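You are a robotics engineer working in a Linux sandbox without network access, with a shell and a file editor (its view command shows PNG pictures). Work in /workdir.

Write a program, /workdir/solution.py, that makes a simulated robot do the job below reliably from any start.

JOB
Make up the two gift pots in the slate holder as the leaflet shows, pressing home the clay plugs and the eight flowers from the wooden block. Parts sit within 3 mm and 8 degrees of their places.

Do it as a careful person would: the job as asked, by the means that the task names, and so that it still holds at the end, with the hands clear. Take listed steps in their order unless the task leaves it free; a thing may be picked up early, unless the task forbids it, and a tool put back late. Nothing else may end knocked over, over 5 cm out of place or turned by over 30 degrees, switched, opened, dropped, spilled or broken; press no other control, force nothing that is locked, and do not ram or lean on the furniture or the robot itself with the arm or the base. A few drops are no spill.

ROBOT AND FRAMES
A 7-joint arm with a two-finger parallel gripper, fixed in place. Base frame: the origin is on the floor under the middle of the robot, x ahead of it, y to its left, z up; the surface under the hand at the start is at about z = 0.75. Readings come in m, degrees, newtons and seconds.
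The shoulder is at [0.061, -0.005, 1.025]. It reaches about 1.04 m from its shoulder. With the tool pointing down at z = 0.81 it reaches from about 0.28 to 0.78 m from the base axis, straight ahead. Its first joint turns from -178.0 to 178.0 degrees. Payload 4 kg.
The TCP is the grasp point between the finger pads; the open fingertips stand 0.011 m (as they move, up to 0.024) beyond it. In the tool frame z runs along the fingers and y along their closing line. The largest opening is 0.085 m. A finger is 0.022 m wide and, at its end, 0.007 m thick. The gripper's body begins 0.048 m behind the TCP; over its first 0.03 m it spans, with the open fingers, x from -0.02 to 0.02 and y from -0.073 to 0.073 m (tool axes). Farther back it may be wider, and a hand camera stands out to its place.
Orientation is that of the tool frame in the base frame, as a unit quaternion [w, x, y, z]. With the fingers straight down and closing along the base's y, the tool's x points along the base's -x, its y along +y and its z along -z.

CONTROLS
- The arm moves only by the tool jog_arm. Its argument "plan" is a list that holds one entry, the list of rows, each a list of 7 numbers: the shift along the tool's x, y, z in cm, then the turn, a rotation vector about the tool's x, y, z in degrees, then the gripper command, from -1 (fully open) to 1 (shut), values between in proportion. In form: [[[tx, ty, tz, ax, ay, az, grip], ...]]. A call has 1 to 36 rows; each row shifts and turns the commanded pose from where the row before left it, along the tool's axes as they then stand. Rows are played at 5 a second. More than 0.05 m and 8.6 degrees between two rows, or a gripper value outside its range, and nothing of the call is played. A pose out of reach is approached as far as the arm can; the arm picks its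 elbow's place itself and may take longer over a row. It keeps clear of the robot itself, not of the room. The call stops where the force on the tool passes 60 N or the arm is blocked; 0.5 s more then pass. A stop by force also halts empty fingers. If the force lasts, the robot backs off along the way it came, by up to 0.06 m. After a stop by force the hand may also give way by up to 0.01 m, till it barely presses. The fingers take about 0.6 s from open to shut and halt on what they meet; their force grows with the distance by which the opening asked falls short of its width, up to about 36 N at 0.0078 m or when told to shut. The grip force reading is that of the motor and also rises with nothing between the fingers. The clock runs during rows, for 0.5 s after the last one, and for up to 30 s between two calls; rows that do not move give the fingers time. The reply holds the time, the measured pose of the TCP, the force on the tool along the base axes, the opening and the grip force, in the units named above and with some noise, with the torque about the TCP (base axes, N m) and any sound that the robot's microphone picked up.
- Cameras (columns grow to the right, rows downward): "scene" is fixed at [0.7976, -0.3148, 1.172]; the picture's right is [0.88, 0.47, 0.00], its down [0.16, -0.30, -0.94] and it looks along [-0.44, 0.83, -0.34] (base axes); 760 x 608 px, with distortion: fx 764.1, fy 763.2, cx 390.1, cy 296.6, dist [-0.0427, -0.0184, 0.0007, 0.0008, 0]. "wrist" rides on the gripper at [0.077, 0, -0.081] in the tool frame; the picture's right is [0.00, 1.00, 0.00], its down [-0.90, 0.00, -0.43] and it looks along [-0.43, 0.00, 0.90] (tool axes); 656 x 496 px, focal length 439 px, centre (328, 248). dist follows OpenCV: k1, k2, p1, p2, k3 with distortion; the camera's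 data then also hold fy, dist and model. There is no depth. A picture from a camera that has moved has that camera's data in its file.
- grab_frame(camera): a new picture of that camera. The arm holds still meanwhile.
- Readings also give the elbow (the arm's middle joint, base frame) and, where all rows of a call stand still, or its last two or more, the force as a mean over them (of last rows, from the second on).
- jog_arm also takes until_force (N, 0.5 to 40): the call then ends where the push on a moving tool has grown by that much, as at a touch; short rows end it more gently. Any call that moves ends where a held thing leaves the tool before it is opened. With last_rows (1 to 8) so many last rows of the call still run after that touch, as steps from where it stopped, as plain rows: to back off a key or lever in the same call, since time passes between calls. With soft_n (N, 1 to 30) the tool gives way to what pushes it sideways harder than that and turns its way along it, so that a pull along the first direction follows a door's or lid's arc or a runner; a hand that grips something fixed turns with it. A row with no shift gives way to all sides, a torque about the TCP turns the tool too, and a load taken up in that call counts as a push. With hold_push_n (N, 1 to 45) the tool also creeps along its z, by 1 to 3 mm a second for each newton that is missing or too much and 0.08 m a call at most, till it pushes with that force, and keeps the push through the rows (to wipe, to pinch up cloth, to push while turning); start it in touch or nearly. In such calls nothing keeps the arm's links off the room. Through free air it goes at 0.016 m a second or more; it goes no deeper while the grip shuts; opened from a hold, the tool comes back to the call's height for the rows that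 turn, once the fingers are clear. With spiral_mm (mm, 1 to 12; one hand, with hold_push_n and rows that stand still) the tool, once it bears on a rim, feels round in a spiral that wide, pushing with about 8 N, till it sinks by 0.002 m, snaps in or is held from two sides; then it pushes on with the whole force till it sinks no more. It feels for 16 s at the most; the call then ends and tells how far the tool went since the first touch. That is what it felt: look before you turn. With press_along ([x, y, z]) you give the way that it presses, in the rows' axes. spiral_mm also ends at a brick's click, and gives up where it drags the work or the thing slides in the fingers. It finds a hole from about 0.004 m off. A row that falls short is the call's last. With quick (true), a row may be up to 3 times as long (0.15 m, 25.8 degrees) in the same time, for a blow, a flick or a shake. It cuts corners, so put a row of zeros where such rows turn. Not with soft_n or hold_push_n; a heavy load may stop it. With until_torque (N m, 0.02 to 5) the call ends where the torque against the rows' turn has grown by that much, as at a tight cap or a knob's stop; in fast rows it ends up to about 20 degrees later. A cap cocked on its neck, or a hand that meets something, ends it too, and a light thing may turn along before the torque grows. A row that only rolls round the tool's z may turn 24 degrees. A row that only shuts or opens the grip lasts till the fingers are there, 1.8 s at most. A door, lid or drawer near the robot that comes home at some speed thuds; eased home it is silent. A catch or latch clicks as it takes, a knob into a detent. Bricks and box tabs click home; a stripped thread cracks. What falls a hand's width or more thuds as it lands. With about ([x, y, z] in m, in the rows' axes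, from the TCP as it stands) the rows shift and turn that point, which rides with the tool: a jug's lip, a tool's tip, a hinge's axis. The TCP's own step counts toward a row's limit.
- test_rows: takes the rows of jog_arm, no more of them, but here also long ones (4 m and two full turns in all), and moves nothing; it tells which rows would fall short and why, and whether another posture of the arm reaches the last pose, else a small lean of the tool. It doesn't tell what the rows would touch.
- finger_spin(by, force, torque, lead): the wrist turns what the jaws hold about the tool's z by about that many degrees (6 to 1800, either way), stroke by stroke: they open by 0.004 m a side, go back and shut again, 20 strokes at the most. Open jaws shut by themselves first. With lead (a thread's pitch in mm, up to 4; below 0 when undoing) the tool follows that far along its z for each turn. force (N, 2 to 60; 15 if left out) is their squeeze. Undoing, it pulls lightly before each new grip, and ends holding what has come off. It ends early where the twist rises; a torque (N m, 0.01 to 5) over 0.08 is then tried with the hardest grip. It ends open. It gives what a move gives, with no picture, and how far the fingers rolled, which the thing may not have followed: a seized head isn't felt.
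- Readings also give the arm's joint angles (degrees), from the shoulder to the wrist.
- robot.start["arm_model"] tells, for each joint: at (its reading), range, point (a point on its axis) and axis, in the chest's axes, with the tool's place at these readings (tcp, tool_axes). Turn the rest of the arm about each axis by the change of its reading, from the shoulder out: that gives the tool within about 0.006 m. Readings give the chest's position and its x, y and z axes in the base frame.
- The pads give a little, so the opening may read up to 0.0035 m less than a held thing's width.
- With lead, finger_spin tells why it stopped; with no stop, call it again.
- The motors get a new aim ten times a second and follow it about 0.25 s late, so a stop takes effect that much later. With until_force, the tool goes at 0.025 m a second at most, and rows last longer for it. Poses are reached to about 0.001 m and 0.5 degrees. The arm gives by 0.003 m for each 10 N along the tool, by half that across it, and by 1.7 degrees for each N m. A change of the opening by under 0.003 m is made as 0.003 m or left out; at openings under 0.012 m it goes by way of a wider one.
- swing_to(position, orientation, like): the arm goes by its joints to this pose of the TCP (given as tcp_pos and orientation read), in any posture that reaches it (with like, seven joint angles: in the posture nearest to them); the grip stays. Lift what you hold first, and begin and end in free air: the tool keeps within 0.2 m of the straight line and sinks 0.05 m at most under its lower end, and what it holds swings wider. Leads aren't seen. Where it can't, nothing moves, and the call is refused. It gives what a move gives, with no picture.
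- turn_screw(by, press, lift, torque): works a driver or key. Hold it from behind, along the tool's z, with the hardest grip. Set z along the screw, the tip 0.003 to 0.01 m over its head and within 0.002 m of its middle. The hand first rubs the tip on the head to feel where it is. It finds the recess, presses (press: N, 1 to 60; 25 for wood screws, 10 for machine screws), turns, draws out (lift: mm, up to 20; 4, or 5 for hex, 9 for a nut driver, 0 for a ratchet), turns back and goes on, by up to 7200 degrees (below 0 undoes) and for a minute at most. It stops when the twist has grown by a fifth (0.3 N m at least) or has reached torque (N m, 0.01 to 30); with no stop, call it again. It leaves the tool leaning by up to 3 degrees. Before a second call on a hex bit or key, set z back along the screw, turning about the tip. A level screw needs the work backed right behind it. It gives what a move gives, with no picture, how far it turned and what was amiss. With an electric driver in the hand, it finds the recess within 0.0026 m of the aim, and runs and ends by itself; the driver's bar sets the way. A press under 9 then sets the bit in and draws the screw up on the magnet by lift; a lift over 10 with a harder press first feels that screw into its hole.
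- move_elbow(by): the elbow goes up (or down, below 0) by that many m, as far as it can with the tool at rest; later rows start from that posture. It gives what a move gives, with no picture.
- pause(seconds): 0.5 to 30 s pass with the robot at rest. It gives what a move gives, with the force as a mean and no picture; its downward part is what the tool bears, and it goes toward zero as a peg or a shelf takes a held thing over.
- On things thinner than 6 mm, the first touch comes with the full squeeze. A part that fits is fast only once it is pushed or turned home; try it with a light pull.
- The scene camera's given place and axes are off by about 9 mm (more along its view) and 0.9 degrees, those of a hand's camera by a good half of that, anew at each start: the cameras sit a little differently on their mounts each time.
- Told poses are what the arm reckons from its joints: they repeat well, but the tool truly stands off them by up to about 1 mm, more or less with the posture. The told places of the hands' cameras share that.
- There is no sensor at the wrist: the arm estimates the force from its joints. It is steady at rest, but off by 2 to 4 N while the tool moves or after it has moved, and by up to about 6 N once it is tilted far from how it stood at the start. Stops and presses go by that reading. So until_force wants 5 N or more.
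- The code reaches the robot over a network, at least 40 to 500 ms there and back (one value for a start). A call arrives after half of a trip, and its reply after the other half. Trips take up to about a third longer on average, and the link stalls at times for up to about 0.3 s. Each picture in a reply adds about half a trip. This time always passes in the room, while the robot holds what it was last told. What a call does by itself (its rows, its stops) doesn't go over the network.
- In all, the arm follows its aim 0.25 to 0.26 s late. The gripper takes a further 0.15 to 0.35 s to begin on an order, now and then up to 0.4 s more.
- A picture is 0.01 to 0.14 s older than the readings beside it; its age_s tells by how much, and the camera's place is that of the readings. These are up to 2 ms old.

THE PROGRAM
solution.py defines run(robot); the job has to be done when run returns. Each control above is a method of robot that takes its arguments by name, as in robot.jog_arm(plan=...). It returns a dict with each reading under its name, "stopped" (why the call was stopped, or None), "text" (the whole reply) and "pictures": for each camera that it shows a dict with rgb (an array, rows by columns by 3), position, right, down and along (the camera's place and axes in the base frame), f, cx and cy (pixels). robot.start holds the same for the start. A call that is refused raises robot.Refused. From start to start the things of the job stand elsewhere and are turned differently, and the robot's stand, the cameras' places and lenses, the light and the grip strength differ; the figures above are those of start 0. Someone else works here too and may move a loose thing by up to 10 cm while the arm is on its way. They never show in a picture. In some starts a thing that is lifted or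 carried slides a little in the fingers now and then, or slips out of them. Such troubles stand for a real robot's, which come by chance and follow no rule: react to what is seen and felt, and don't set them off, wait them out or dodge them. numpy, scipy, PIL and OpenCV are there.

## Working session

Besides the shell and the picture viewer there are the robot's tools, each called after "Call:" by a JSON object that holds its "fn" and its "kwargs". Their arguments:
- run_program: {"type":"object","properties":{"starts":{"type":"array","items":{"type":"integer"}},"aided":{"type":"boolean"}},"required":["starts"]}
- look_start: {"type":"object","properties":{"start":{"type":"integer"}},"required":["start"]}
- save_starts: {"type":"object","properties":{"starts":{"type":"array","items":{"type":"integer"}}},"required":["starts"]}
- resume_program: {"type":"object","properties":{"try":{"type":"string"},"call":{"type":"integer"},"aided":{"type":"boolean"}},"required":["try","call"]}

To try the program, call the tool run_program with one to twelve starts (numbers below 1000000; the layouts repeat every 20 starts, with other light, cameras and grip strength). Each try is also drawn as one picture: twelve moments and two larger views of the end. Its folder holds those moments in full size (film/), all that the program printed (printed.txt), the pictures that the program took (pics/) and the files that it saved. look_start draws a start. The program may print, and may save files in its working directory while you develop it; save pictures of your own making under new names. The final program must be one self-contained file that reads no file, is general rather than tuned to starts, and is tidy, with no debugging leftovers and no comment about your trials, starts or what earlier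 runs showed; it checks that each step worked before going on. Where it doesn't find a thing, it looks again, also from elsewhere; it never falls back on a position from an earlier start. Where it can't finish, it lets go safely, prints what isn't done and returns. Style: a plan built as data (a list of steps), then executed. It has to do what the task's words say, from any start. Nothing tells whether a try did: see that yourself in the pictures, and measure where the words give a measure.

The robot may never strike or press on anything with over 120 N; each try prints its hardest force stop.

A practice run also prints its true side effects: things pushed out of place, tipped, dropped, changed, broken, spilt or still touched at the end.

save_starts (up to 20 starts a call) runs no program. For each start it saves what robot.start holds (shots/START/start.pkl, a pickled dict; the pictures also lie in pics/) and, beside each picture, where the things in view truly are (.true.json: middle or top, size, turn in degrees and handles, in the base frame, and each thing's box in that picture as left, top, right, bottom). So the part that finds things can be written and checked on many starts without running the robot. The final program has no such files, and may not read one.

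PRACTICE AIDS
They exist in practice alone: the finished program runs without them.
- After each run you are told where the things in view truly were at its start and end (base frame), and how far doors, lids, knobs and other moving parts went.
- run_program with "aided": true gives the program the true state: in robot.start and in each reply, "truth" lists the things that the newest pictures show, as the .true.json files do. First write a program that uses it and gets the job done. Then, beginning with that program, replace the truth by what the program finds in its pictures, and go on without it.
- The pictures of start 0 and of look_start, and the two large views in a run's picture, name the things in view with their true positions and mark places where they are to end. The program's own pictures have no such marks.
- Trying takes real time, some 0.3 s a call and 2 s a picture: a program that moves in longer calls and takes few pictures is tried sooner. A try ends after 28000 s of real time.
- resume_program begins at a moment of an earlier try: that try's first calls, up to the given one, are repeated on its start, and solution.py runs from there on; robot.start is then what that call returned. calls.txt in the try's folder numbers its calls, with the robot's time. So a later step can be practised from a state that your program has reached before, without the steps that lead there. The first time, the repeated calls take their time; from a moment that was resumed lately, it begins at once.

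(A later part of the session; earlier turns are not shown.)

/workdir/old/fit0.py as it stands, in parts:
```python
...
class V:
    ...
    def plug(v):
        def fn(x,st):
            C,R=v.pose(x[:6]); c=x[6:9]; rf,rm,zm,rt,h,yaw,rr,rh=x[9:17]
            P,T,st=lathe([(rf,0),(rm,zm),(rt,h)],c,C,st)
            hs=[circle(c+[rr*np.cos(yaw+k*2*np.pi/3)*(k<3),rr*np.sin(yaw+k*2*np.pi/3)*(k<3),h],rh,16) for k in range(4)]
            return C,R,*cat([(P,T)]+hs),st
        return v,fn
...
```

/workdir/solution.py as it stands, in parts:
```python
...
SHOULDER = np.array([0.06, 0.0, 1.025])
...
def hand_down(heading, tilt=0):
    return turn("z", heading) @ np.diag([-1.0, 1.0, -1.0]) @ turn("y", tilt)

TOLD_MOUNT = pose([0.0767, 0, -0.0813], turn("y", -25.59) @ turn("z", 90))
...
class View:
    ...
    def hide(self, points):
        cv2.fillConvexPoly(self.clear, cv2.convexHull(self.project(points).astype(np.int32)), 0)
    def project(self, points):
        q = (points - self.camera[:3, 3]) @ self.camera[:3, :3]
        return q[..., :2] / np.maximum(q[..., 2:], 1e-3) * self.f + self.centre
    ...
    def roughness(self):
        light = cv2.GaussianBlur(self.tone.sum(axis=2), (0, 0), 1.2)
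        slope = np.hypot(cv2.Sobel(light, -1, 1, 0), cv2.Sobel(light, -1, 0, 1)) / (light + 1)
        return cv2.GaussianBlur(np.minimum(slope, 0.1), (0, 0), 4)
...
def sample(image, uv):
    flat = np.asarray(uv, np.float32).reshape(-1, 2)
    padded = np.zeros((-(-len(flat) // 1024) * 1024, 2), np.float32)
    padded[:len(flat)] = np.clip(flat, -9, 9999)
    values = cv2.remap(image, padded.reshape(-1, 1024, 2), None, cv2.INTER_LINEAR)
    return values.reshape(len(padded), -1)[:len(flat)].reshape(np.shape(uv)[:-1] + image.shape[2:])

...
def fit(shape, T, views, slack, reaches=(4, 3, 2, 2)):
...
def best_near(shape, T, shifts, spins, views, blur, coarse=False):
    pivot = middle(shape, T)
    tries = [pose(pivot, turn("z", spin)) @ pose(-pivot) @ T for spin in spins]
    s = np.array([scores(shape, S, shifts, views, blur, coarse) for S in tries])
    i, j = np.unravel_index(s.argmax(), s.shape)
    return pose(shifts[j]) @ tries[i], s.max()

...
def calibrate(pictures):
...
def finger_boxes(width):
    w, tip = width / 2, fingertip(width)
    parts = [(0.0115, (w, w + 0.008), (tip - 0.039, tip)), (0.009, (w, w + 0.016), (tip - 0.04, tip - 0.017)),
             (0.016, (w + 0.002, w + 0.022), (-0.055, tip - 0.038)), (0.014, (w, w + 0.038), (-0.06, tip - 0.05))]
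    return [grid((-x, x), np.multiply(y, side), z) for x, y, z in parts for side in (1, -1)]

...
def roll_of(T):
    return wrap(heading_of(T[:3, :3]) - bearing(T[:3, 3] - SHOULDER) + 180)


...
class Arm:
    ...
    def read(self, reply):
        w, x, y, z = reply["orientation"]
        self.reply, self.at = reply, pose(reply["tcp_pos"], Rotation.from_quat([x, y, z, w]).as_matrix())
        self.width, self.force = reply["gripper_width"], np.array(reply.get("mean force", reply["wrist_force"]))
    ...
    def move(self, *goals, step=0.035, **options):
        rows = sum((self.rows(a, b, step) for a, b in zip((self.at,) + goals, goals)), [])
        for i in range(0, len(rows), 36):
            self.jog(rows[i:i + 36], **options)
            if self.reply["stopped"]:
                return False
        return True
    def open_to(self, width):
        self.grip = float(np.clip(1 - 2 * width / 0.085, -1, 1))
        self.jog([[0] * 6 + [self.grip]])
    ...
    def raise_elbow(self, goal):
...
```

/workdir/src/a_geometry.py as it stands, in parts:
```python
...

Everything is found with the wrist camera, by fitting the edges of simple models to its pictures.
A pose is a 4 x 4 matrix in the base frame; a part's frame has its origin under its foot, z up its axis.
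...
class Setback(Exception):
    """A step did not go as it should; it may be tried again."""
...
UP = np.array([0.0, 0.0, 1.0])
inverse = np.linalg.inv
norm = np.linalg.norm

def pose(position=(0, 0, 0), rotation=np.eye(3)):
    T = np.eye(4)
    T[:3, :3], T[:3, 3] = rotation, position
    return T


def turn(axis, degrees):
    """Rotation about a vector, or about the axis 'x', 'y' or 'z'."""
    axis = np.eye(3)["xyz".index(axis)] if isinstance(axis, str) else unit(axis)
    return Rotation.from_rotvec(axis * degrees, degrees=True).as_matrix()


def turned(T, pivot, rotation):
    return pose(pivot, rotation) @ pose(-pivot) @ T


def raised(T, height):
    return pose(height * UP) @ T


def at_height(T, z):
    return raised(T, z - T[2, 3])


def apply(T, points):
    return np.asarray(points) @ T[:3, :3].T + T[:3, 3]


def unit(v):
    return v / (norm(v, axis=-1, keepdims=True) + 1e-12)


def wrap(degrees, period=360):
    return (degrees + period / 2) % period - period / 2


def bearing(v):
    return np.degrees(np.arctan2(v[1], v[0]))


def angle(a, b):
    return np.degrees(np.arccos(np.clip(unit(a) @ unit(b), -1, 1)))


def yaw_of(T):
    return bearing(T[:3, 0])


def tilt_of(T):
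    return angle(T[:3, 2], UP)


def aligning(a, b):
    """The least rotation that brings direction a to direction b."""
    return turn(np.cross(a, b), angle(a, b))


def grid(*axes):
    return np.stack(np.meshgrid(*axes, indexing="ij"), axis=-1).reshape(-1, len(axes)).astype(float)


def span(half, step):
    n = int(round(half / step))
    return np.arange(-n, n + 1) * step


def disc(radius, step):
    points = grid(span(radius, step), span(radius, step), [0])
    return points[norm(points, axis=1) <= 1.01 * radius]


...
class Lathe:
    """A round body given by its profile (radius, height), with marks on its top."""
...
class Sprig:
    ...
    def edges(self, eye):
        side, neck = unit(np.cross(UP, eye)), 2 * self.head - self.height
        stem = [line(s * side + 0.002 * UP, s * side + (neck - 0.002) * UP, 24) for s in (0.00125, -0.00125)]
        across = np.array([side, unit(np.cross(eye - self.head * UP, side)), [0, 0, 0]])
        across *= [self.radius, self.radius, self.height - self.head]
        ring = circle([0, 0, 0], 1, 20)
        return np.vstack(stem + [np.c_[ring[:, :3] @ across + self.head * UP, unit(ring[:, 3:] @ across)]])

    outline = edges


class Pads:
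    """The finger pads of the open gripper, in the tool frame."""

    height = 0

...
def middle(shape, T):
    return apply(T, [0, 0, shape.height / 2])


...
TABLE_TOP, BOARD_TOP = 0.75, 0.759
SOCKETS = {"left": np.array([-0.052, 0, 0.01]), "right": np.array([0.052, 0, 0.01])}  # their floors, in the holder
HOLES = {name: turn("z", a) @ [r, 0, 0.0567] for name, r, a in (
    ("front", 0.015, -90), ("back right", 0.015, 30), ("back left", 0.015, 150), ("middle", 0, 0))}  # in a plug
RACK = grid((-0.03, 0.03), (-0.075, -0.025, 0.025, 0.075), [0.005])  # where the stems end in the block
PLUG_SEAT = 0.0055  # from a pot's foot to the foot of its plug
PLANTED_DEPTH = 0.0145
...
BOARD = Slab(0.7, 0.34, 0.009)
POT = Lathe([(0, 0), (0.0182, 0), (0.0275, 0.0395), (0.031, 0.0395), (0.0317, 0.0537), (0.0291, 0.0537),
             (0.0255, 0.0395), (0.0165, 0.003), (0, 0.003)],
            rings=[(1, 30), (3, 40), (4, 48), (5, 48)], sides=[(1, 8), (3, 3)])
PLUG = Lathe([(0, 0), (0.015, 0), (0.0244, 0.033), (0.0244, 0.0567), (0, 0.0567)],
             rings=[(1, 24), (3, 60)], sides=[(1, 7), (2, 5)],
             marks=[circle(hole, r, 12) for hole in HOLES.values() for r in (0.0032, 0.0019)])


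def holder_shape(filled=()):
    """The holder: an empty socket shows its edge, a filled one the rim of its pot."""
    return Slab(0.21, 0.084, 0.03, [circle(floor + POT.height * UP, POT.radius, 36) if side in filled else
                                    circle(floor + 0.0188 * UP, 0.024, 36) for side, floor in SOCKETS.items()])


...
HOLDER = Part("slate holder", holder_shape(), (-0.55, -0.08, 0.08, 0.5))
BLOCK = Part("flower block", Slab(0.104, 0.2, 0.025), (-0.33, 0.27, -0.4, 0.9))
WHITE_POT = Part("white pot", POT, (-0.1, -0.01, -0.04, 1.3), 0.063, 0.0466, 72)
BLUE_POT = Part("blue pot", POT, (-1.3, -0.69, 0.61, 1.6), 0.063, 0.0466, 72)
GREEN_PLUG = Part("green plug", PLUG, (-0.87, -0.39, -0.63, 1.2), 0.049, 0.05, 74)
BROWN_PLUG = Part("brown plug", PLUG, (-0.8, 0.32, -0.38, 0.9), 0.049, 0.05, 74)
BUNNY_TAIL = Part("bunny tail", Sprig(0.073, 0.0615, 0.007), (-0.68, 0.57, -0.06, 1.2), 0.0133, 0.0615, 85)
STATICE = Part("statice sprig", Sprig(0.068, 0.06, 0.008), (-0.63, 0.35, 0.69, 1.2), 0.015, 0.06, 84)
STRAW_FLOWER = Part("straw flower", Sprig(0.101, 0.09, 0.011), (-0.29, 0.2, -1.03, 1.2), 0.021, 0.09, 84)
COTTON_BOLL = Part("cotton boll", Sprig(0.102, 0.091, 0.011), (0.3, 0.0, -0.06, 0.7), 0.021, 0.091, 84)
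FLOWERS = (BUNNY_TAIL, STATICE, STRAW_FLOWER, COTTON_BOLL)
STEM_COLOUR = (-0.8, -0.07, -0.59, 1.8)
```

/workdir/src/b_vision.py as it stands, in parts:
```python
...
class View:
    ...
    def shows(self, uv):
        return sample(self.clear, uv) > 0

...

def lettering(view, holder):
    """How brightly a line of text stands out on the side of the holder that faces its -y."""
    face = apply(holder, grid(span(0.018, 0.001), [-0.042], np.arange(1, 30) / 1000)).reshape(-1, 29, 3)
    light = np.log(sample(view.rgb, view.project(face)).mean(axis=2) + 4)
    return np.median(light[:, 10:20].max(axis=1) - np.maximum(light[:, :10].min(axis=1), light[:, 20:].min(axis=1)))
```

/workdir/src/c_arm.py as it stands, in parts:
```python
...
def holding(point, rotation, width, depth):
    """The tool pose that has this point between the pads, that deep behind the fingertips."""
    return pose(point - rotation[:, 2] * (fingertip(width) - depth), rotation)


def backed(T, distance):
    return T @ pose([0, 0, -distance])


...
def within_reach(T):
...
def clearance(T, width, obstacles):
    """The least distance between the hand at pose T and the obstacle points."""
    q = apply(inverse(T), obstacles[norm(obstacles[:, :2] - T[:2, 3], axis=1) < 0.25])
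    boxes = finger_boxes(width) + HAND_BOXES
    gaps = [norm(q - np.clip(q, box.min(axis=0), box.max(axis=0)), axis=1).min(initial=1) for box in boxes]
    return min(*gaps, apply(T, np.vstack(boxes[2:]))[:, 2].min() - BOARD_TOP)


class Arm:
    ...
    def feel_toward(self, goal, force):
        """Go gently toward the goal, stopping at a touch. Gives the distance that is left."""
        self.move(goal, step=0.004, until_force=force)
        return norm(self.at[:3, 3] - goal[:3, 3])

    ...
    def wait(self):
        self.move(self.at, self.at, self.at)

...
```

```bash
cd /workdir; cat > src/d_bench.py <<'E'


# ---------------------------------------------------------------- what lies where

SURE = 0.55  # the score from which a fit is believed


class Bench:
    """What is known of the things on the table, and how to find them in pictures."""

    def __init__(self):
        self.board, self.grey = None, None
        self.poses = {}  # the holder, the block, pots, plugs, and flowers that have fallen
        self.seated = {}  # pot or plug: side of the holder
        self.rack = {}  # hole of the block: flower
        self.planted = {}  # (plug, hole): flower

    def shape_of(self, part):
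        if part is HOLDER:
            return holder_shape(self.seated.values())
        return PLUG_TOP if part.shape is PLUG and part in self.seated else part.shape

    def in_rack(self, hole):
        return self.poses[BLOCK] @ pose(RACK[hole])

    def in_plug(self, plug, hole):
        return pose(apply(self.poses[plug], HOLES[hole]) - PLANTED_DEPTH * UP)

    def bodies(self, without=None):
        """Points on each thing."""
        things = [(part, T) for part, T in self.poses.items() if part is not without]
        things += [(flower, self.in_rack(hole)) for hole, flower in self.rack.items()]
        things += [(flower, self.in_plug(*place)) for place, flower in self.planted.items()]
        return [apply(T, part.shape.body) for part, T in things]

    def obstacles(self, without=None):
        """The things, and a funnel round the board beyond which the leaflet and other things stand."""
        x, y, _ = BOARD.size / 2
        behind = [(s, y + 0.02 + h / 2, h) for s, h in grid(span(0.46, 0.02), np.arange(0, 0.28, 0.02))]
        beside = [(side * (x + 0.08 + h / 2), s, h) for side, s, h in grid((1, -1), span(y, 0.02), np.arange(0, 0.15, 0.02))]
        return np.vstack(self.bodies(without) + [apply(self.board, behind + beside)])

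    def highest_between(self, a, b):
        points = np.vstack(self.bodies() + [[[*a[:2], BOARD_TOP + PLUG.height]]])
        near = cdist(points[:, :2], np.linspace(a[:2], b[:2], 20)).min(axis=1) < 0.14
        return points[near, 2].max()

    def spots(self, step, without=None):
        """A grid over the board and the table round it, each point at the height of what is there."""
        points = apply(self.board, grid(span(0.49, step), span(0.24, step), [0]))
        slabs = [(part.shape, T) for part, T in self.poses.items() if part in (HOLDER, BLOCK) and part is not without]
        for slab, T in [(BOARD, self.board)] + (slabs if without not in (HOLDER, BLOCK) else []):
            over = (np.abs(apply(inverse(T), points)) < slab.size / 2 + 0.003)[:, :2].all(axis=1)
            points[over, 2] = T[2, 3] + slab.height
        return points

    def mismatch(self, rgb, colour):
        """Under 1 where the pixels may be of this colour."""
        log = np.log((rgb + 4) / (self.grey + 4))
        seen = np.stack([log.mean(axis=-1), log[..., 0] - log[..., 1], log[..., 2] - log[..., 1]], axis=-1)
        leeway = 0.22 + 0.25 * np.hypot(*colour[1:3])
        return norm((seen - colour[:3]) / [colour[3], leeway, leeway], axis=-1)

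    def coloured(self, points, colour, views):
        """For each point the share of the views in which it has this colour."""
        shown = np.array([view.shows(view.project(points)) for view in views])
        match = np.array([self.mismatch(sample(view.smooth, view.project(points)), colour) < 1 for view in views])
        return (shown & match).sum(axis=0) / np.maximum(shown.sum(axis=0), 1)

    def has_colour(self, part, T, views):
        if part in FLOWERS:
            points = apply(T, part.shape.head * UP) + disc(0.004, 0.002)
        else:
            points = apply(T, part.shape.height * 0.8 * UP) + disc(0.012, 0.006)
        return self.coloured(points, part.colour, views).mean()

    def find_board(self, views):
        """The board is the plain rectangle. Its y axis is set to point away from the robot."""
        axis, kernel = span(0.7, 0.005), span(0.45, 0.005)
        centre = np.mean([view.camera[:3, 3] for view in views], axis=0) * [1, 1, 0]
        points = centre + grid(axis, axis, [BOARD_TOP])
        rough = np.min([np.where(v.shows(v.project(points)), sample(v.roughness(), v.project(points)), 1) for v in views], axis=0)
        plain = np.float32(rough < np.sort(rough)[int(BOARD.size[:2].prod() / 2 / 0.005 ** 2)]).reshape(len(axis), -1)
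        guesses = []
        for yaw in range(0, 180, 3):
            beyond = (np.abs(grid(kernel, kernel, [0]) @ turn("z", yaw)) - BOARD.size / 2)[:, :2].max(axis=1)
            weights = np.float32(beyond < -0.005) - 2 * (np.abs(beyond - 0.01) < 0.015)
            share = cv2.filter2D(plain, -1, weights.reshape(len(kernel), -1))
            guesses.append((at_height(pose(points[share.argmax()], turn("z", yaw)), TABLE_TOP), share.max()))
        guesses = [best_near(BOARD, T, disc(0.06, 0.004), span(2, 1), views, 2)[0] for T, _ in best(guesses, 4)]
        (T, score), = best([fit(BOARD, T, views, STANDING) for T in guesses], 1)
        debug("board", T[:3, 3], yaw_of(T), score)  #DBG
        if score < 0.3:
            return False
        away = T[:3, 1] @ (T[:3, 3] - SHOULDER) > 0
        self.board = pose([*T[:2, 3], TABLE_TOP], turn("z", yaw_of(T) + (0 if away else 180)))
        top = apply(self.board, grid(span(0.33, 0.01), span(0.15, 0.01), [BOARD.height]))
        self.grey = np.median(np.vstack([sample(v.rgb, v.project(top))[v.shows(v.project(top))] for v in views]), axis=0)
        return True

    def find(self, part, views):
        """Search the whole bench for a part, standing or lying."""
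        shape, spots = self.shape_of(part), self.spots(0.005, part)
        rests = [] if part in FLOWERS else [(np.eye(4), range(0, 180, 5) if isinstance(shape, Slab) else [0])]
        rests += [(shape.resting(part.lies_at), range(0, 360, 12))] if part.lies_at else []
        fits = []
        for rest, spins in rests:
            likely = spots[self.coloured(spots + middle(shape, rest), part.colour, views) > 0.5]
            tiles, guesses = np.floor(likely[:, :2] / 0.1), []
            for tile in np.unique(tiles, axis=0):
                here = likely[(tiles == tile).all(axis=1)]
                centre = here.mean(axis=0)
                guesses.append(best_near(shape, pose(centre) @ rest, here - centre, spins, views, 2.5, coarse=True))
            fits += [self.closer(part, T, views, 0.006) for T, _ in best(guesses, 8)]
            if any(score > 0.7 for _, score in fits):
                break
        debug("find", part.name, [score for _, score in best(fits, 3)])  #DBG
        return bool(fits) and self.believe(part, *best(fits, 1)[0])

    def closer(self, part, T, views, reach):
        """The best pose of a part within reach of T, and its score."""
        shape, upright = self.shape_of(part), tilt_of(T) < 20
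        spins = [0] if upright and shape is POT else span(9, 3)
        T, _ = best_near(shape, T, disc(reach, reach / 6), spins, views, 2, coarse=True)
        T, score = fit(shape, T, views, STANDING if upright else LOOSE)
        if upright and part.shape is PLUG:
            T, _ = best_near(shape, T, disc(0, 1), span(60, 5), views, 1)
            T, score = fit(shape, T, views, STANDING)
        return T, score * (part is HOLDER or part is BLOCK or part in self.seated or self.has_colour(part, T, views) > 0.5)

    def believe(self, part, T, score):
        """Note a part's pose if its score allows. What sits in the holder moves with it."""
        if score < SURE:
            return False
        if part in (HOLDER, BLOCK) and part in self.poses:
            if abs(wrap(yaw_of(T) - yaw_of(self.poses[part]))) > 90:
                T = T @ pose(rotation=turn("z", 180))
            for other in self.seated if part is HOLDER else ():
                self.poses[other] = T @ inverse(self.poses[HOLDER]) @ self.poses[other]
        self.poses[part] = T
        return True

    def confirm(self, part, view, reach=0.012):
        """Is the part still about where it was? If so its pose is brought up to date."""
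        T, score = self.closer(part, self.poses[part], [view], reach)
        debug_fit(self, part, T, score, view)  #DBG
        return self.believe(part, T, score)

    def read_rack(self, view):
        """Note which flower stands in which hole of the block."""
        self.rack = {}
        for hole in range(len(RACK)):
            (flower, share), = best([(f, self.has_colour(f, self.in_rack(hole), [view])) for f in FLOWERS], 1)
            if share > 0.6:
                self.rack[hole] = flower
        debug("rack", [f.name[:3] for f in self.rack.values()])  #DBG

    def stem_tip(self, view, flower, T):
        """The pixel where the stem of a held flower ends, or None if no stem shows."""
        olive = np.exp(-(self.mismatch(view.smooth, STEM_COLOUR) / 0.55) ** 2).astype(np.float32)
        head, tip = view.project(apply(T, [flower.shape.head * UP, 0 * UP]))
        along = unit(tip - head)
        across, steps = along[::-1] * [-1, 1], np.arange(10, 260)
        offsets = grid(span(6, 2), span(0.2, 0.008))
        tracks = head + steps[:, None] * along + (offsets[:, :1] + offsets[:, 1:] * steps)[..., None] * across
        stem = np.mean([sample(olive, tracks + k * across) for k in (-2, 0, 2)], axis=0)
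        flanks = np.minimum(*[sample(olive, tracks + k * across) for k in (-9, 9)])
        sums = np.cumsum(stem - flanks - 0.2, axis=1)
        gain = sums - np.minimum.accumulate(sums[:, :70], axis=1)[:, np.minimum(np.arange(len(steps)), 69)]
        track, end = np.unravel_index(gain.argmax(), gain.shape)
        debug_tip(view, olive, tip, tracks[track, end], gain.max())  #DBG
        return tracks[track, end] + along if gain.max() > 5 else None


def best(scored, n):
    return sorted(scored, key=lambda pair: -pair[1])[:n]
E
python3 - <<'E'
s=open('/workdir/src/a_geometry.py').read()
s=s.replace('''for r in (0.0032, 0.0019)])
''','''for r in (0.0032, 0.0019)])
PLUG_TOP = Lathe(PLUG.profile, rings=[(3, 60)], sides=[], marks=PLUG.marks)  # what shows of a plug in its pot
''')
s=s.replace('''        return np.vstack(stem + [np.c_[ring[:, :3] @ across + self.head * UP, unit(ring[:, 3:] @ across)]])

    outline = edges
''','''        return np.vstack(stem + [np.c_[ring[:, :3] @ across + self.head * UP, unit(ring[:, 3:] @ across)]])

    outline = edges

    def resting(self, tilt):
        """Its pose when it lies with its head over the origin."""
        R = turn("y", tilt)
        return pose([-R[0, 2] * self.head, 0, 0.001], R)
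''')
open('/workdir/src/a_geometry.py','w').write(s)
E
cat > src/e_job.py <<'E'


# ---------------------------------------------------------------- the work

HEADINGS = range(0, 360, 15)
SAFE_GAP = 0.012  # the room that the hand likes to have round it


class Worker:
    """Carries out the steps of the plan."""

    def __init__(self, robot):
        self.robot, self.arm, self.bench = robot, Arm(robot), Bench()
        self.held, self.hold = None, None  # the part in the fingers, and its pose in the tool frame

    # ---- getting about

    def choose(self, options, width, without=None, standoff=0.0):
        """Of (tool pose, cost) pairs, the cheapest that is within reach and leaves the hand room."""
        obstacles = self.bench.obstacles(without) if self.bench.poses else np.zeros((0, 3))
        priced = [(T, cost + abs(roll_of(T)) / 200 + abs(roll_of(T) - roll_of(self.arm.at)) / 200) for T, cost in options]
        choice, least = None, np.inf
        for T, cost in sorted(priced, key=lambda option: option[1]):
            if cost < least and within_reach(T) and within_reach(raised(T, standoff)):
                cost += 8 * max(0, 1 - clearance(T, width, obstacles) / SAFE_GAP)
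                choice, least = (T, cost) if cost < least else (choice, least)
        if choice is None:
            raise Setback("out of reach")
        debug("choose", choice[:3, 3], "roll", roll_of(choice), "lean", 180 - tilt_of(choice), "gap", clearance(choice, width, obstacles))  #DBG
        return choice

    def travel(self, goal):
        """Up, across and down, with the hand and its load clear of all that stands near the way."""
        arm = self.arm
        load = [apply(self.hold, self.held.shape.body)] if self.held else []
        points = np.vstack(finger_boxes(arm.width) + HAND_BOXES + load)
        hang = max(-(points @ T[2, :3]).min() for T in (arm.at, goal))
        z = self.bench.highest_between(arm.at[:3, 3], goal[:3, 3]) + hang + 0.015
        start, end = (at_height(T, max(z, T[2, 3])) for T in (arm.at, goal))
        if not arm.move(start, start, end, end, goal):
            raise Setback("the arm was stopped on its way")
        if norm(arm.at[:3, 3] - goal[:3, 3]) > 0.004:
            arm.move(goal)

    def vantage(self, eyes, target):
        """A tool pose that puts the camera at one of the eyes, the first preferred, with the target well in view."""
        options = []
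        for rank, eye in enumerate(eyes):
            for heading in HEADINGS:
                R = hand_down(heading, 25)
                sight = (R @ TOLD_MOUNT[:3, :3]).T @ (target - eye)
                options.append((pose(eye - R @ TOLD_MOUNT[:3, 3], R), rank + 4 * max(0, sight[1] / sight[2] - 0.15)))
        return self.choose(options, OPEN)

    def above(self, spot, height):
        """A tool pose for looking down on a spot, from as nearly overhead as the arm can."""
        out = np.r_[spot[:2] - SHOULDER[:2], 0]
        eyes = [SHOULDER + unit(out) * r for r in np.linspace(norm(out), 0.5, 6)]
        return self.vantage([np.r_[eye[:2], BOARD_TOP + height] for eye in eyes], np.r_[spot[:2], BOARD_TOP])

    def look_from(self, tool):
        self.travel(tool)
        return self.look()

    def look(self):
        """A picture in which the part in the fingers has been checked, and then blanked out."""
        view = self.arm.look()
        if self.held:
            self.check_hold(view)
            view.hide(apply(view.tool @ self.hold, self.held.shape.body))
        return view

    def seek(self, part):
        """Look for a part where it was last, then from places all over the board."""
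        bench = self.bench
        last = [bench.poses[part][:3, 3]] if part in bench.poses else []
        lookouts = apply(bench.board, grid((-0.18, -0.36, 0.05, 0.27), (-0.06, 0.1), [0]))
        for spot in last + sorted(lookouts, key=lambda p: norm(p - last[0]) if last else 0):
            if bench.find(part, [self.look_from(self.above(spot, 0.48 if self.held else 0.4))]):
                return
        raise Setback(f"the {part.name} is not to be seen")

    # ---- the first look round

    def survey(self):
        """Find the board and all that stands on it. The scene camera points roughly at the work."""
        arm, bench = self.arm, self.bench
        scene = self.robot.start["pictures"]["scene"]
        eye, along = np.array(scene["position"]), np.array(scene["along"])
        ahead = bearing(eye + along * (0.9 - eye[2]) / along[2] - SHOULDER)
        arm.calibrate()
        arm.move(at_height(arm.at, 1.16))
        views = []
        for offset in (-25, 0, 25, 50, -50):
            tool = self.above(SHOULDER + turn("z", ahead + offset) @ [0.55, 0, 0], 0.55)
            if not views:
                arm.raise_elbow(tool)
            views.append(self.look_from(tool))
            if len(views) >= 3 and bench.find_board(views):
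                break
        else:
            raise Setback("the board is not to be seen")
        parts = (HOLDER, BLOCK, BLUE_POT, GREEN_PLUG, BROWN_PLUG, WHITE_POT)
        for part in [part for part in parts if not bench.find(part, views)]:
            self.seek(part)
        self.survey_rack()
        if len(bench.rack) < len(RACK):
            raise Setback("not all flowers are to be seen")

    def survey_rack(self):
        while not self.bench.confirm(BLOCK, view := self.look_from(self.above(self.bench.poses[BLOCK][:3, 3], 0.4))):
            self.seek(BLOCK)
        self.bench.read_rack(view)

    def face_holder(self):
        """The holder's front is the side with the lettering; left and right are as seen from there."""
        bench, seen = self.bench, []
        for sideways in (0, 0.1, -0.1):
            for _ in range(2):
                holder = bench.poses[HOLDER] = bench.poses[HOLDER] @ pose(rotation=turn("z", 180))
                eyes = apply(holder, [(sideways, -0.042 - slope * h, h) for slope in (0.48, 0.38) for h in (0.4, 0.32, 0.25)])
                view = self.look_from(self.vantage(eyes, holder[:3, 3]))
                if not bench.confirm(HOLDER, view):
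                    self.seek(HOLDER)
                    continue
                seen.append((bench.poses[HOLDER], lettering(view, bench.poses[HOLDER])))
                debug("lettering", seen[-1][1])  #DBG
                if seen[-1][1] > 0.25:
                    return
        raise Setback("the holder's lettering is not to be seen")

    # ---- taking and letting go

    def grasp_for(self, part):
        """The tool pose that takes a pot or plug by its waist."""
        T = self.bench.poses[part]
        waist, axis = apply(T, part.waist * UP), T[:3, 2]
        if tilt_of(T) < 20:
            depth = 0.013 if part.shape is POT else 0.005
            options = [(holding(waist, hand_down(heading, tilt), part.width, depth), tilt / 8)
                       for heading in HEADINGS for tilt in (0, 12, 20, 28, 36)]
        else:
            options, waist = [], apply(T, 0.046 * UP)
            for heading, tilt in grid(bearing(axis) + np.array([0, 180]), span(48, 4)):
                grasp = holding(waist, hand_down(heading, tilt), part.width, 0.012)
                stood = pose(BOARD_TOP * UP, aligning(axis, UP) @ T[:3, :3]) @ inverse(T) @ grasp
                if apply(stood, np.vstack(HAND_BOXES))[:, 2].min() > BOARD_TOP + 0.025:
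                    options.append((grasp, abs(tilt) / 30))
        return self.choose(options, min(part.width + 0.022, OPEN), part, 0.07)

    def close_on(self, part, T, grasp):
        """Go down to the grasp and shut the fingers on the part at pose T."""
        arm = self.arm
        arm.move(backed(grasp, 0.05))
        if arm.feel_toward(grasp, 8) > 0.005:
            raise Setback(f"something is in the way to the {part.name}")
        arm.open_to(0)
        arm.wait()
        if abs(arm.width - part.width) > 0.004:
            raise Setback(f"the fingers did not get the {part.name}")
        self.held, self.hold = part, inverse(arm.at) @ T
        self.hold[1, 3] -= apply(self.hold, part.waist * UP)[1]

    def pick(self, part):
        """Take a pot or plug, standing or lying, after a fresh look at it."""
        bench = self.bench
        self.arm.open_to(OPEN)
        for _ in range(4):
            if bench.confirm(part, self.look_from(raised(self.grasp_for(part), 0.07))):
                grasp = self.grasp_for(part)
                self.arm.open_to(min(part.width + 0.022, OPEN))
                self.close_on(part, bench.poses[part], grasp)
                del bench.poses[part]
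                self.arm.move(raised(self.arm.at, 0.02), step=0.01)
                return
            self.seek(part)
        raise Setback(f"the {part.name} does not stay in sight")

    def check_hold(self, view):
        """See that the part is still in the fingers, and how it sits there now."""
        part, T = self.held, view.tool @ self.hold
        if abs(self.arm.width - part.width) > 0.005:
            self.bench.poses[part], self.held = at_height(T, BOARD_TOP), None
            raise Setback(f"the {part.name} slipped out of the fingers")
        if part in FLOWERS:
            tip = self.bench.stem_tip(view, part, T)
            if tip is not None:
                head, ray = apply(T, part.waist * UP) - view.camera[:3, 3], view.ray(tip)
                far = head @ ray + np.sqrt(max(0, part.waist ** 2 - norm(np.cross(head, ray)) ** 2))
                T = turned(T, apply(T, part.waist * UP), aligning(T[:3, 2], head - far * ray))
        else:
            slides = grid(span(0.006, 0.001), [0], span(0.012, 0.001)) @ view.tool[:3, :3].T
            T, _ = best_near(part.shape, T, slides, span(12, 3), [view], 3, view.tool[:3, 1], coarse=True)
            T, score = fit(part.shape, T, [view], LOOSE, (10, 6, 4, 3, 2))
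            debug_fit(self.bench, part, T, score, view)  #DBG
        debug_hold(self, inverse(view.tool) @ T)  #DBG
        self.hold = inverse(view.tool) @ T

    def let_go(self):
        """Open the fingers and lift them clear. Gives the pose at which the part was left."""
        arm, T = self.arm, self.arm.at @ self.hold
        arm.open_to(min(self.held.width + 0.016, OPEN))
        arm.wait()
        self.held = None
        arm.move(raised(arm.at, 0.07), step=0.02)
        return T

    def placings(self, foot, spins, yaw=0):
        """Tool poses that stand the held part upright on this point, turned to yaw plus each spin."""
        return [pose(foot, turn("z", yaw + spin)) @ inverse(self.hold) for spin in spins]

    def stand_aside(self):
        """Stand the held pot or plug on a free spot of the board."""
        arm, bench, part = self.arm, self.bench, self.held
        spots = apply(bench.board, grid(span(0.28, 0.04), span(0.12, 0.03), [BOARD.height]))
        room = cdist(spots[:, :2], np.vstack(bench.bodies())[:, :2]).min(axis=1)
        options = [(T, 4 * norm(spot - arm.at[:3, 3]) + 60 * max(0, 0.08 - gap) + 20 * max(0, norm((spot - SHOULDER)[:2]) - 0.62))
                   for spot, gap in zip(spots, room) if gap > 0.045 for T in self.placings(spot, HEADINGS)]
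        goal = self.choose(options, OPEN, standoff=0.08)
        self.look_from(raised(goal, 0.08))
        foot = at_height(arm.at @ self.hold, BOARD_TOP)
        goal = turned(raised(arm.at, BOARD_TOP - (arm.at @ self.hold)[2, 3]), foot[:3, 3], aligning(foot[:3, 2], UP))
        arm.move(raised(goal, 0.065))
        arm.feel_toward(raised(goal, -0.004), 6)
        bench.poses[part] = self.let_go()

    def press(self, limit):
        """Push down in small steps till something snaps home or the force is at its limit."""
        arm = self.arm
        for _ in range(16):
            if arm.snapped or arm.push > limit:
                break
            arm.move(raised(arm.at, -0.0015))
        return arm.snapped or arm.push > limit

    # ---- pots and plugs

    def put_in(self, part, side):
        """Set a pot into a socket, or a plug into the pot there with one hole to the front."""
        arm, bench = self.arm, self.bench
        if part in bench.seated:
            return
        while not self.held:
            self.pick(part)
            if tilt_of(arm.at @ self.hold) > 40:
                self.stand_aside()

        def placing():
            holder = bench.poses[HOLDER]
            foot = apply(holder, SOCKETS[side] + (PLUG_SEAT * UP if part.shape is PLUG else 0))
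            poses = self.placings(foot, (0, 120, 240) if part.shape is PLUG else HEADINGS, yaw_of(holder))
            return self.choose([(raised(T, 0.004), 0) for T in poses], part.width + 0.016, standoff=0.08)

        for _ in range(3):
            if bench.confirm(HOLDER, self.look_from(raised(placing(), 0.08))):
                break
            self.seek(HOLDER)
        else:
            raise Setback("the holder does not stay in sight")
        goal = placing()
        arm.move(raised(goal, 0.05))
        if arm.feel_toward(raised(goal, -0.008), 6) > 0.016:
            raise Setback(f"the {part.name} does not go in")
        T = self.let_go()
        bench.poses[part] = pose(apply(bench.poses[HOLDER], SOCKETS[side] + (PLUG_SEAT * UP if part.shape is PLUG else 0)), turn("z", yaw_of(T)))
        bench.seated[part] = side
        if not self.sits_right(part, self.look()):
            del bench.seated[part]
            raise Setback(f"the {part.name} does not sit right")

    def sits_right(self, part, view):
        bench = self.bench
        if not bench.confirm(part, view, 0.006):
            return False
        T = inverse(bench.poses[HOLDER]) @ bench.poses[part]
        off = T[:3, 3] - SOCKETS[bench.seated[part]] - (PLUG_SEAT * UP if part.shape is PLUG else 0)
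        debug("sits", part.name, off * 1000, wrap(yaw_of(T), 120))  #DBG
        return norm(off[:2]) < 0.003 and abs(off[2]) < 0.005 and (part.shape is POT or abs(wrap(yaw_of(T), 120)) < 4)

    def sight_plug(self, plug, tool_for):
        """Look at a seated plug from the pose that tool_for gives; follow the holder if it has moved."""
        for _ in range(3):
            if self.bench.confirm(plug, self.look_from(tool_for())):
                return
            self.seek(HOLDER)
        raise Setback(f"the {plug.name} does not stay in sight")

    def press_plug(self, plug):
        """Press a plug home with the shut fingers."""
        arm, bench = self.arm, self.bench

        def touching():
            top = apply(bench.poses[plug], HOLES["middle"])
            return self.choose([(holding(top, hand_down(heading, tilt), 0, 0), tilt / 4) for heading in HEADINGS
                                for tilt in (0, 10, 20)], 0, plug, 0.06)

        arm.open_to(0)
        self.sight_plug(plug, lambda: raised(touching(), 0.06))
        goal = touching()
        arm.move(raised(goal, 0.008))
        arm.feel_toward(raised(goal, -0.003), 6)
        home = self.press(32)
        arm.move(raised(goal, 0.06))
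        if not home:
            raise Setback(f"the {plug.name} did not go home")
        self.sits_right(plug, self.look())  #DBG

    # ---- flowers

    def pick_flower(self, flower):
        """Draw a flower of this kind out of the block, holding it by its head."""
        arm, bench = self.arm, self.bench
        opening = flower.width + 0.02
        arm.open_to(opening)
        holes = [hole for hole in bench.rack if bench.rack[hole] is flower]
        if not holes:
            raise Setback(f"no {flower.name} is left in the block")
        hole = holes[0]
        del bench.rack[hole]

        def grasp():
            head = apply(bench.in_rack(hole), flower.waist * UP)
            return self.choose([(holding(head, hand_down(heading, tilt), flower.width, 0.009), tilt / 4)
                                for heading in HEADINGS for tilt in (0, 10, 20)], opening, standoff=0.1)

        try:
            view = self.look_from(raised(grasp(), 0.1))
            if not bench.confirm(BLOCK, view) or bench.has_colour(flower, bench.in_rack(hole), [view]) < 0.5:
                raise Setback(f"the {flower.name} is not where it was")
            self.close_on(flower, bench.in_rack(hole), grasp())
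        except Setback:
            self.recover()
            self.survey_rack()
            raise
        self.arm.look()  #DBG
        arm.move(raised(arm.at, 0.028), step=0.007)
        self.look()

    def plant(self, flower, plug, hole):
        """Bring a flower's stem over its hole by sight, feel it in, and press it home."""
        arm, bench = self.arm, self.bench
        if not self.held:
            self.pick_flower(flower)

        def planting(height):
            """The stem's tip at this height over the hole, the fingers passing between the other flowers."""
            plug_pose = bench.poses[plug]
            mouth = apply(plug_pose, HOLES[hole])
            outward = yaw_of(plug_pose) + bearing(HOLES[hole])
            options = []
            for heading in outward + np.array([0, 180] if hole != "middle" else range(30, 360, 60)):
                R = hand_down(heading)
                stem = R @ self.hold[:3, 2]
                R = turn(np.cross(stem, UP), max(0, angle(stem, UP) - 1.5)) @ R
                options.append((pose(mouth - PLANTED_DEPTH * UP - R @ self.hold[:3, 3], R), 0))
            return raised(self.choose(options, flower.width, plug, 0.06), PLANTED_DEPTH + height)

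        self.sight_plug(plug, lambda: planting(0.05))
        arm.move(planting(0.005), step=0.015)
        for _ in range(4):
            view = self.look()
            if not bench.confirm(plug, view, 0.003):
                raise Setback(f"the {plug.name} has moved")
            error = apply(bench.poses[plug], HOLES[hole]) - (view.tool @ self.hold)[:3, 3]
            debug("aim", error * 1000)  #DBG
            if norm(error[:2]) < 0.0005:
                break
            arm.move(pose(error * [1, 1, 0]) @ arm.at)
        goal = raised(arm.at, error[2] - PLANTED_DEPTH + 0.001)
        for _ in range(3):
            left = arm.feel_toward(goal, 5)
            if left < 0.002 or arm.snapped:
                break
        if left > 0.006 and not arm.snapped:
            raise Setback(f"the {flower.name} does not go in")
        if not self.press(22):
            raise Setback(f"the {flower.name} did not go home")
        debug("depth", (goal[2, 3] - arm.at[2, 3] + PLANTED_DEPTH - 0.001) * 1000)  #DBG
        self.let_go()
        bench.planted[plug, hole] = flower
        view = self.look()
        debug("head", bench.has_colour(flower, bench.in_plug(plug, hole), [view]))  #DBG

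    # ---- after a setback, and at the end

    def recover(self):
        """Come up clear of everything, with the fingers open unless they hold a part."""
        arm = self.arm
        if not self.held and arm.width < OPEN - 0.025:
            arm.open_to(arm.width + 0.02)
        arm.move(at_height(arm.at, max(arm.at[2, 3], 0.95)), step=0.02)

    def finish(self):
        """Put down what is still held, and lift the hand away."""
        self.recover()
        if self.held:
            self.stand_aside()
        self.arm.open_to(OPEN)
        self.look_from(self.above(self.bench.poses[HOLDER][:3, 3], 0.4))


# ---------------------------------------------------------------- the plan

OUTER_HOLES = ("front", "back left", "back right")
PLAN = [
    ("look over the bench", Worker.survey, ()),
    ("find the holder's front", Worker.face_holder, ()),
    ("white pot into the left socket", Worker.put_in, (WHITE_POT, "left")),
    ("blue pot into the right socket", Worker.put_in, (BLUE_POT, "right")),
    ("green plug into the white pot", Worker.put_in, (GREEN_PLUG, "left")),
    ("press the green plug home", Worker.press_plug, (GREEN_PLUG,)),
    ("brown plug into the blue pot", Worker.put_in, (BROWN_PLUG, "right")),
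    ("press the brown plug home", Worker.press_plug, (BROWN_PLUG,)),
    *[(f"bunny tail into the green plug, {hole}", Worker.plant, (BUNNY_TAIL, GREEN_PLUG, hole)) for hole in OUTER_HOLES],
    *[(f"statice into the brown plug, {hole}", Worker.plant, (STATICE, BROWN_PLUG, hole)) for hole in OUTER_HOLES],
    ("cotton boll into the green plug, middle", Worker.plant, (COTTON_BOLL, GREEN_PLUG, "middle")),
    ("straw flower into the brown plug, middle", Worker.plant, (STRAW_FLOWER, BROWN_PLUG, "middle")),
]
TRIES = 3


def carry_out(worker, name, action, arguments):
    for _ in range(TRIES):
        try:
            debug("=====", name)  #DBG
            action(worker, *arguments)
            return True
        except Setback as setback:
            print(f"{name}: {setback}")
            debug("SETBACK", setback)  #DBG
            worker.recover()
    return False


def run(robot):
    worker, steps = Worker(robot), list(PLAN)
    while steps and carry_out(worker, *steps[0]):
        steps.pop(0)
    carry_out(worker, "clear the hand", Worker.finish, ())
    print("Not done: " + "; ".join(name for name, *_ in steps) if steps else "Both gift pots are made up.")
E
cat > src/z_debug.py <<'E'


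import pickle, time
np.set_printoptions(precision=4, suppress=True, linewidth=200)
DBG = dict(calls=0, pics=[], f=None, truth=[], t0=time.time())
def debug(*a):
    if DBG['f'] is None: DBG['f'] = open('debug.txt', 'w', buffering=1)
    def f(x):
        if isinstance(x, (float, np.floating)): return '%.3g' % x
        if isinstance(x, list): return '[' + ' '.join(f(y) for y in x) + ']'
        if isinstance(x, np.ndarray): return str(np.round(x, 4) if np.abs(x).max() < 1.3 else np.round(x, 1))
        return str(x)
    print(DBG['calls'], *[f(x) for x in a], file=DBG['f'])
def debug_reply(arm):
    r = arm.reply
    if r is not arm.robot.start: DBG['calls'] += 1
    extra = [l[:70] for l in r['text'].split('\n') if not l.startswith(('t:', 'tcp_pos', 'orientation', 'wrist_', 'gripper_', 'joint', 'elbow', 'chest', 'mean force', 'truth'))]
    debug('  jog', '%.0f' % r['t'], np.round(arm.at[:3, 3] * 1000, 1), 'F', np.round(r['wrist_force'], 1).tolist(), 'w', arm.width * 1000, 'J3', r['joint angles'][2], 'J7', r['joint angles'][6], *extra)
def debug_picture(arm, reply):
    DBG['calls'] += 1; DBG['truth'] = reply.get('truth') or []
    with open('views.pkl', 'ab') as f: pickle.dump((DBG['calls'], arm.mount, arm.width, DBG['truth']), f)
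def near_truth(part, c):
    key = {'slate holder': 'slate', 'flower block': 'flower block', 'white pot': 'white gift', 'blue pot': 'blue gift', 'green plug': 'green clay', 'brown plug': 'brown clay'}.get(part.name, 'wired ' + part.name)
    ts = [t for t in DBG['truth'] if t['name'].startswith(key)]
    return min(ts, key=lambda t: norm(c - t['centre'])) if ts else None
def debug_fit(bench, part, T, score, view):
    c = middle(part.shape, T); t = near_truth(part, c)
    debug('fit', part.name, c, 'yaw %.1f tilt %.1f' % (yaw_of(T), tilt_of(T)), 'score', score, *(('err', np.round((c - t['centre']) * 1000, 1).tolist(), wrap(yaw_of(T) - t['yaw'], 60), t['tilt']) if t else ()))
def debug_tip(view, olive, guess, tip, gain):
    debug('tip', guess, tip - guess, 'gain', gain)
def debug_hold(w, H):
    p = w.held; c = middle(p.shape, w.arm.at @ H); t = near_truth(p, c)
    debug('hold', p.name, np.round(H[:3, 3] * 1000, 1).tolist(), 'change', np.round((H[:3, 3] - w.hold[:3, 3]) * 1000, 1).tolist(), angle(H[:3, 2], w.hold[:3, 2]),
          *(('truth in hand', np.round(apply(inverse(w.arm.at), t['centre']) * 1000, 1).tolist(), 'mine', np.round(middle(p.shape, H) * 1000, 1).tolist(), 'tilt', t['tilt']) if t else ()))
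E
cat > build.py <<'E'
import sys, glob
final = len(sys.argv) > 1 and sys.argv[1] == 'final'
files = sorted(f for f in glob.glob('src/*.py') if not (final and 'z_debug' in f))
text = ''.join(open(f).read() for f in files)
if final: text = ''.join(l for l in text.splitlines(True) if not l.rstrip().endswith('#DBG'))
elif len(sys.argv) > 1: text += open(sys.argv[1]).read()
open('solution.py', 'w').write(text)
compile(text, 'solution.py', 'exec'); print(len(text.splitlines()), 'lines')
E
python3 build.py; python3 -c "import solution"
```

```text
1195 lines
```

Call:
{"fn": "run_program", "kwargs": {"starts": [33], "aided": true}}

```text
start 33: the program ran to its end; ended at 450 s after 348 calls; force stops 0; side effects: none; picture: runs/010_start33/film.png
truly, at the start (base frame, m): slate pot holder middle [0.382, 0.053, 0.774], turned -75.0 degrees; white gift pot middle [0.457, 0.391, 0.786], turned 165.0 degrees; blue gift pot middle [0.32, 0.383, 0.786], turned -167.0 degrees; green clay plug middle [0.477, 0.252, 0.788], turned 180.0 degrees; wired bunny tail middle [0.4, -0.117, 0.801], turned -90.0 degrees; wired bunny tail middle [0.45, -0.178, 0.801], turned -90.0 degrees; wired bunny tail middle [0.5, -0.118, 0.801], turned -90.0 degrees; wired cotton boll middle [0.548, -0.178, 0.815], turned -90.0 degrees; brown clay plug middle [0.597, 0.164, 0.788], turned 132.0 degrees; wired statice sprig middle [0.4, -0.177, 0.798], turned -90.0 degrees; wired statice sprig middle [0.45, -0.118, 0.798], turned -90.0 degrees; wired statice sprig middle [0.5, -0.178, 0.798], turned -90.0 degrees; wired straw flower middle [0.549, -0.118, 0.814], turned -90.0 degrees; grey project board middle [0.476, 0.102, 0.754], turned -90.0 degrees; gift pot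 pair leaflet middle [0.765, 0.05, 0.883], turned -90.0 degrees
truly, at the end (base frame, m): slate pot holder middle [0.382, 0.053, 0.774], turned -75.0 degrees; white gift pot middle [0.369, 0.103, 0.796], turned 136.0 degrees; blue gift pot middle [0.396, 0.002, 0.796], turned 131.0 degrees; green clay plug middle [0.369, 0.103, 0.802], turned 166.0 degrees; wired bunny tail middle [0.372, 0.117, 0.854], turned 5.0 degrees; wired bunny tail middle [0.38, 0.092, 0.854], turned -116.0 degrees; wired bunny tail middle [0.354, 0.099, 0.854], turned -48.0 degrees; wired cotton boll middle [0.457, 0.134, 0.765], turned -79.0 degrees; brown clay plug middle [0.396, 0.002, 0.802], turned 164.0 degrees; wired statice sprig middle [0.381, -0.002, 0.851], turned -6.0 degrees; wired statice sprig middle [0.4, 0.016, 0.851], turned 3.0 degrees; wired statice sprig middle [0.406, -0.009, 0.851], turned -109.0 degrees; wired straw flower middle [0.55, -0.118, 0.814], turned -90.0 degrees; grey project board middle [0.476, 0.102, 0.754], turned -90.0 degrees; flower block middle [0.475, -0.147, 0.771], turned -90.0 degrees
bunny tail into the green plug, back right: the bunny tail does not go in
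bunny tail into the green plug, back right: the bunny tail does not go in
cotton boll into the green plug, middle: the green plug has moved
cotton boll into the green plug, middle: the green plug does not stay in sight
cotton boll into the green plug, middle: the green plug has moved
Not done: cotton boll into the green plug, middle; straw flower into the brown plug, middle
```

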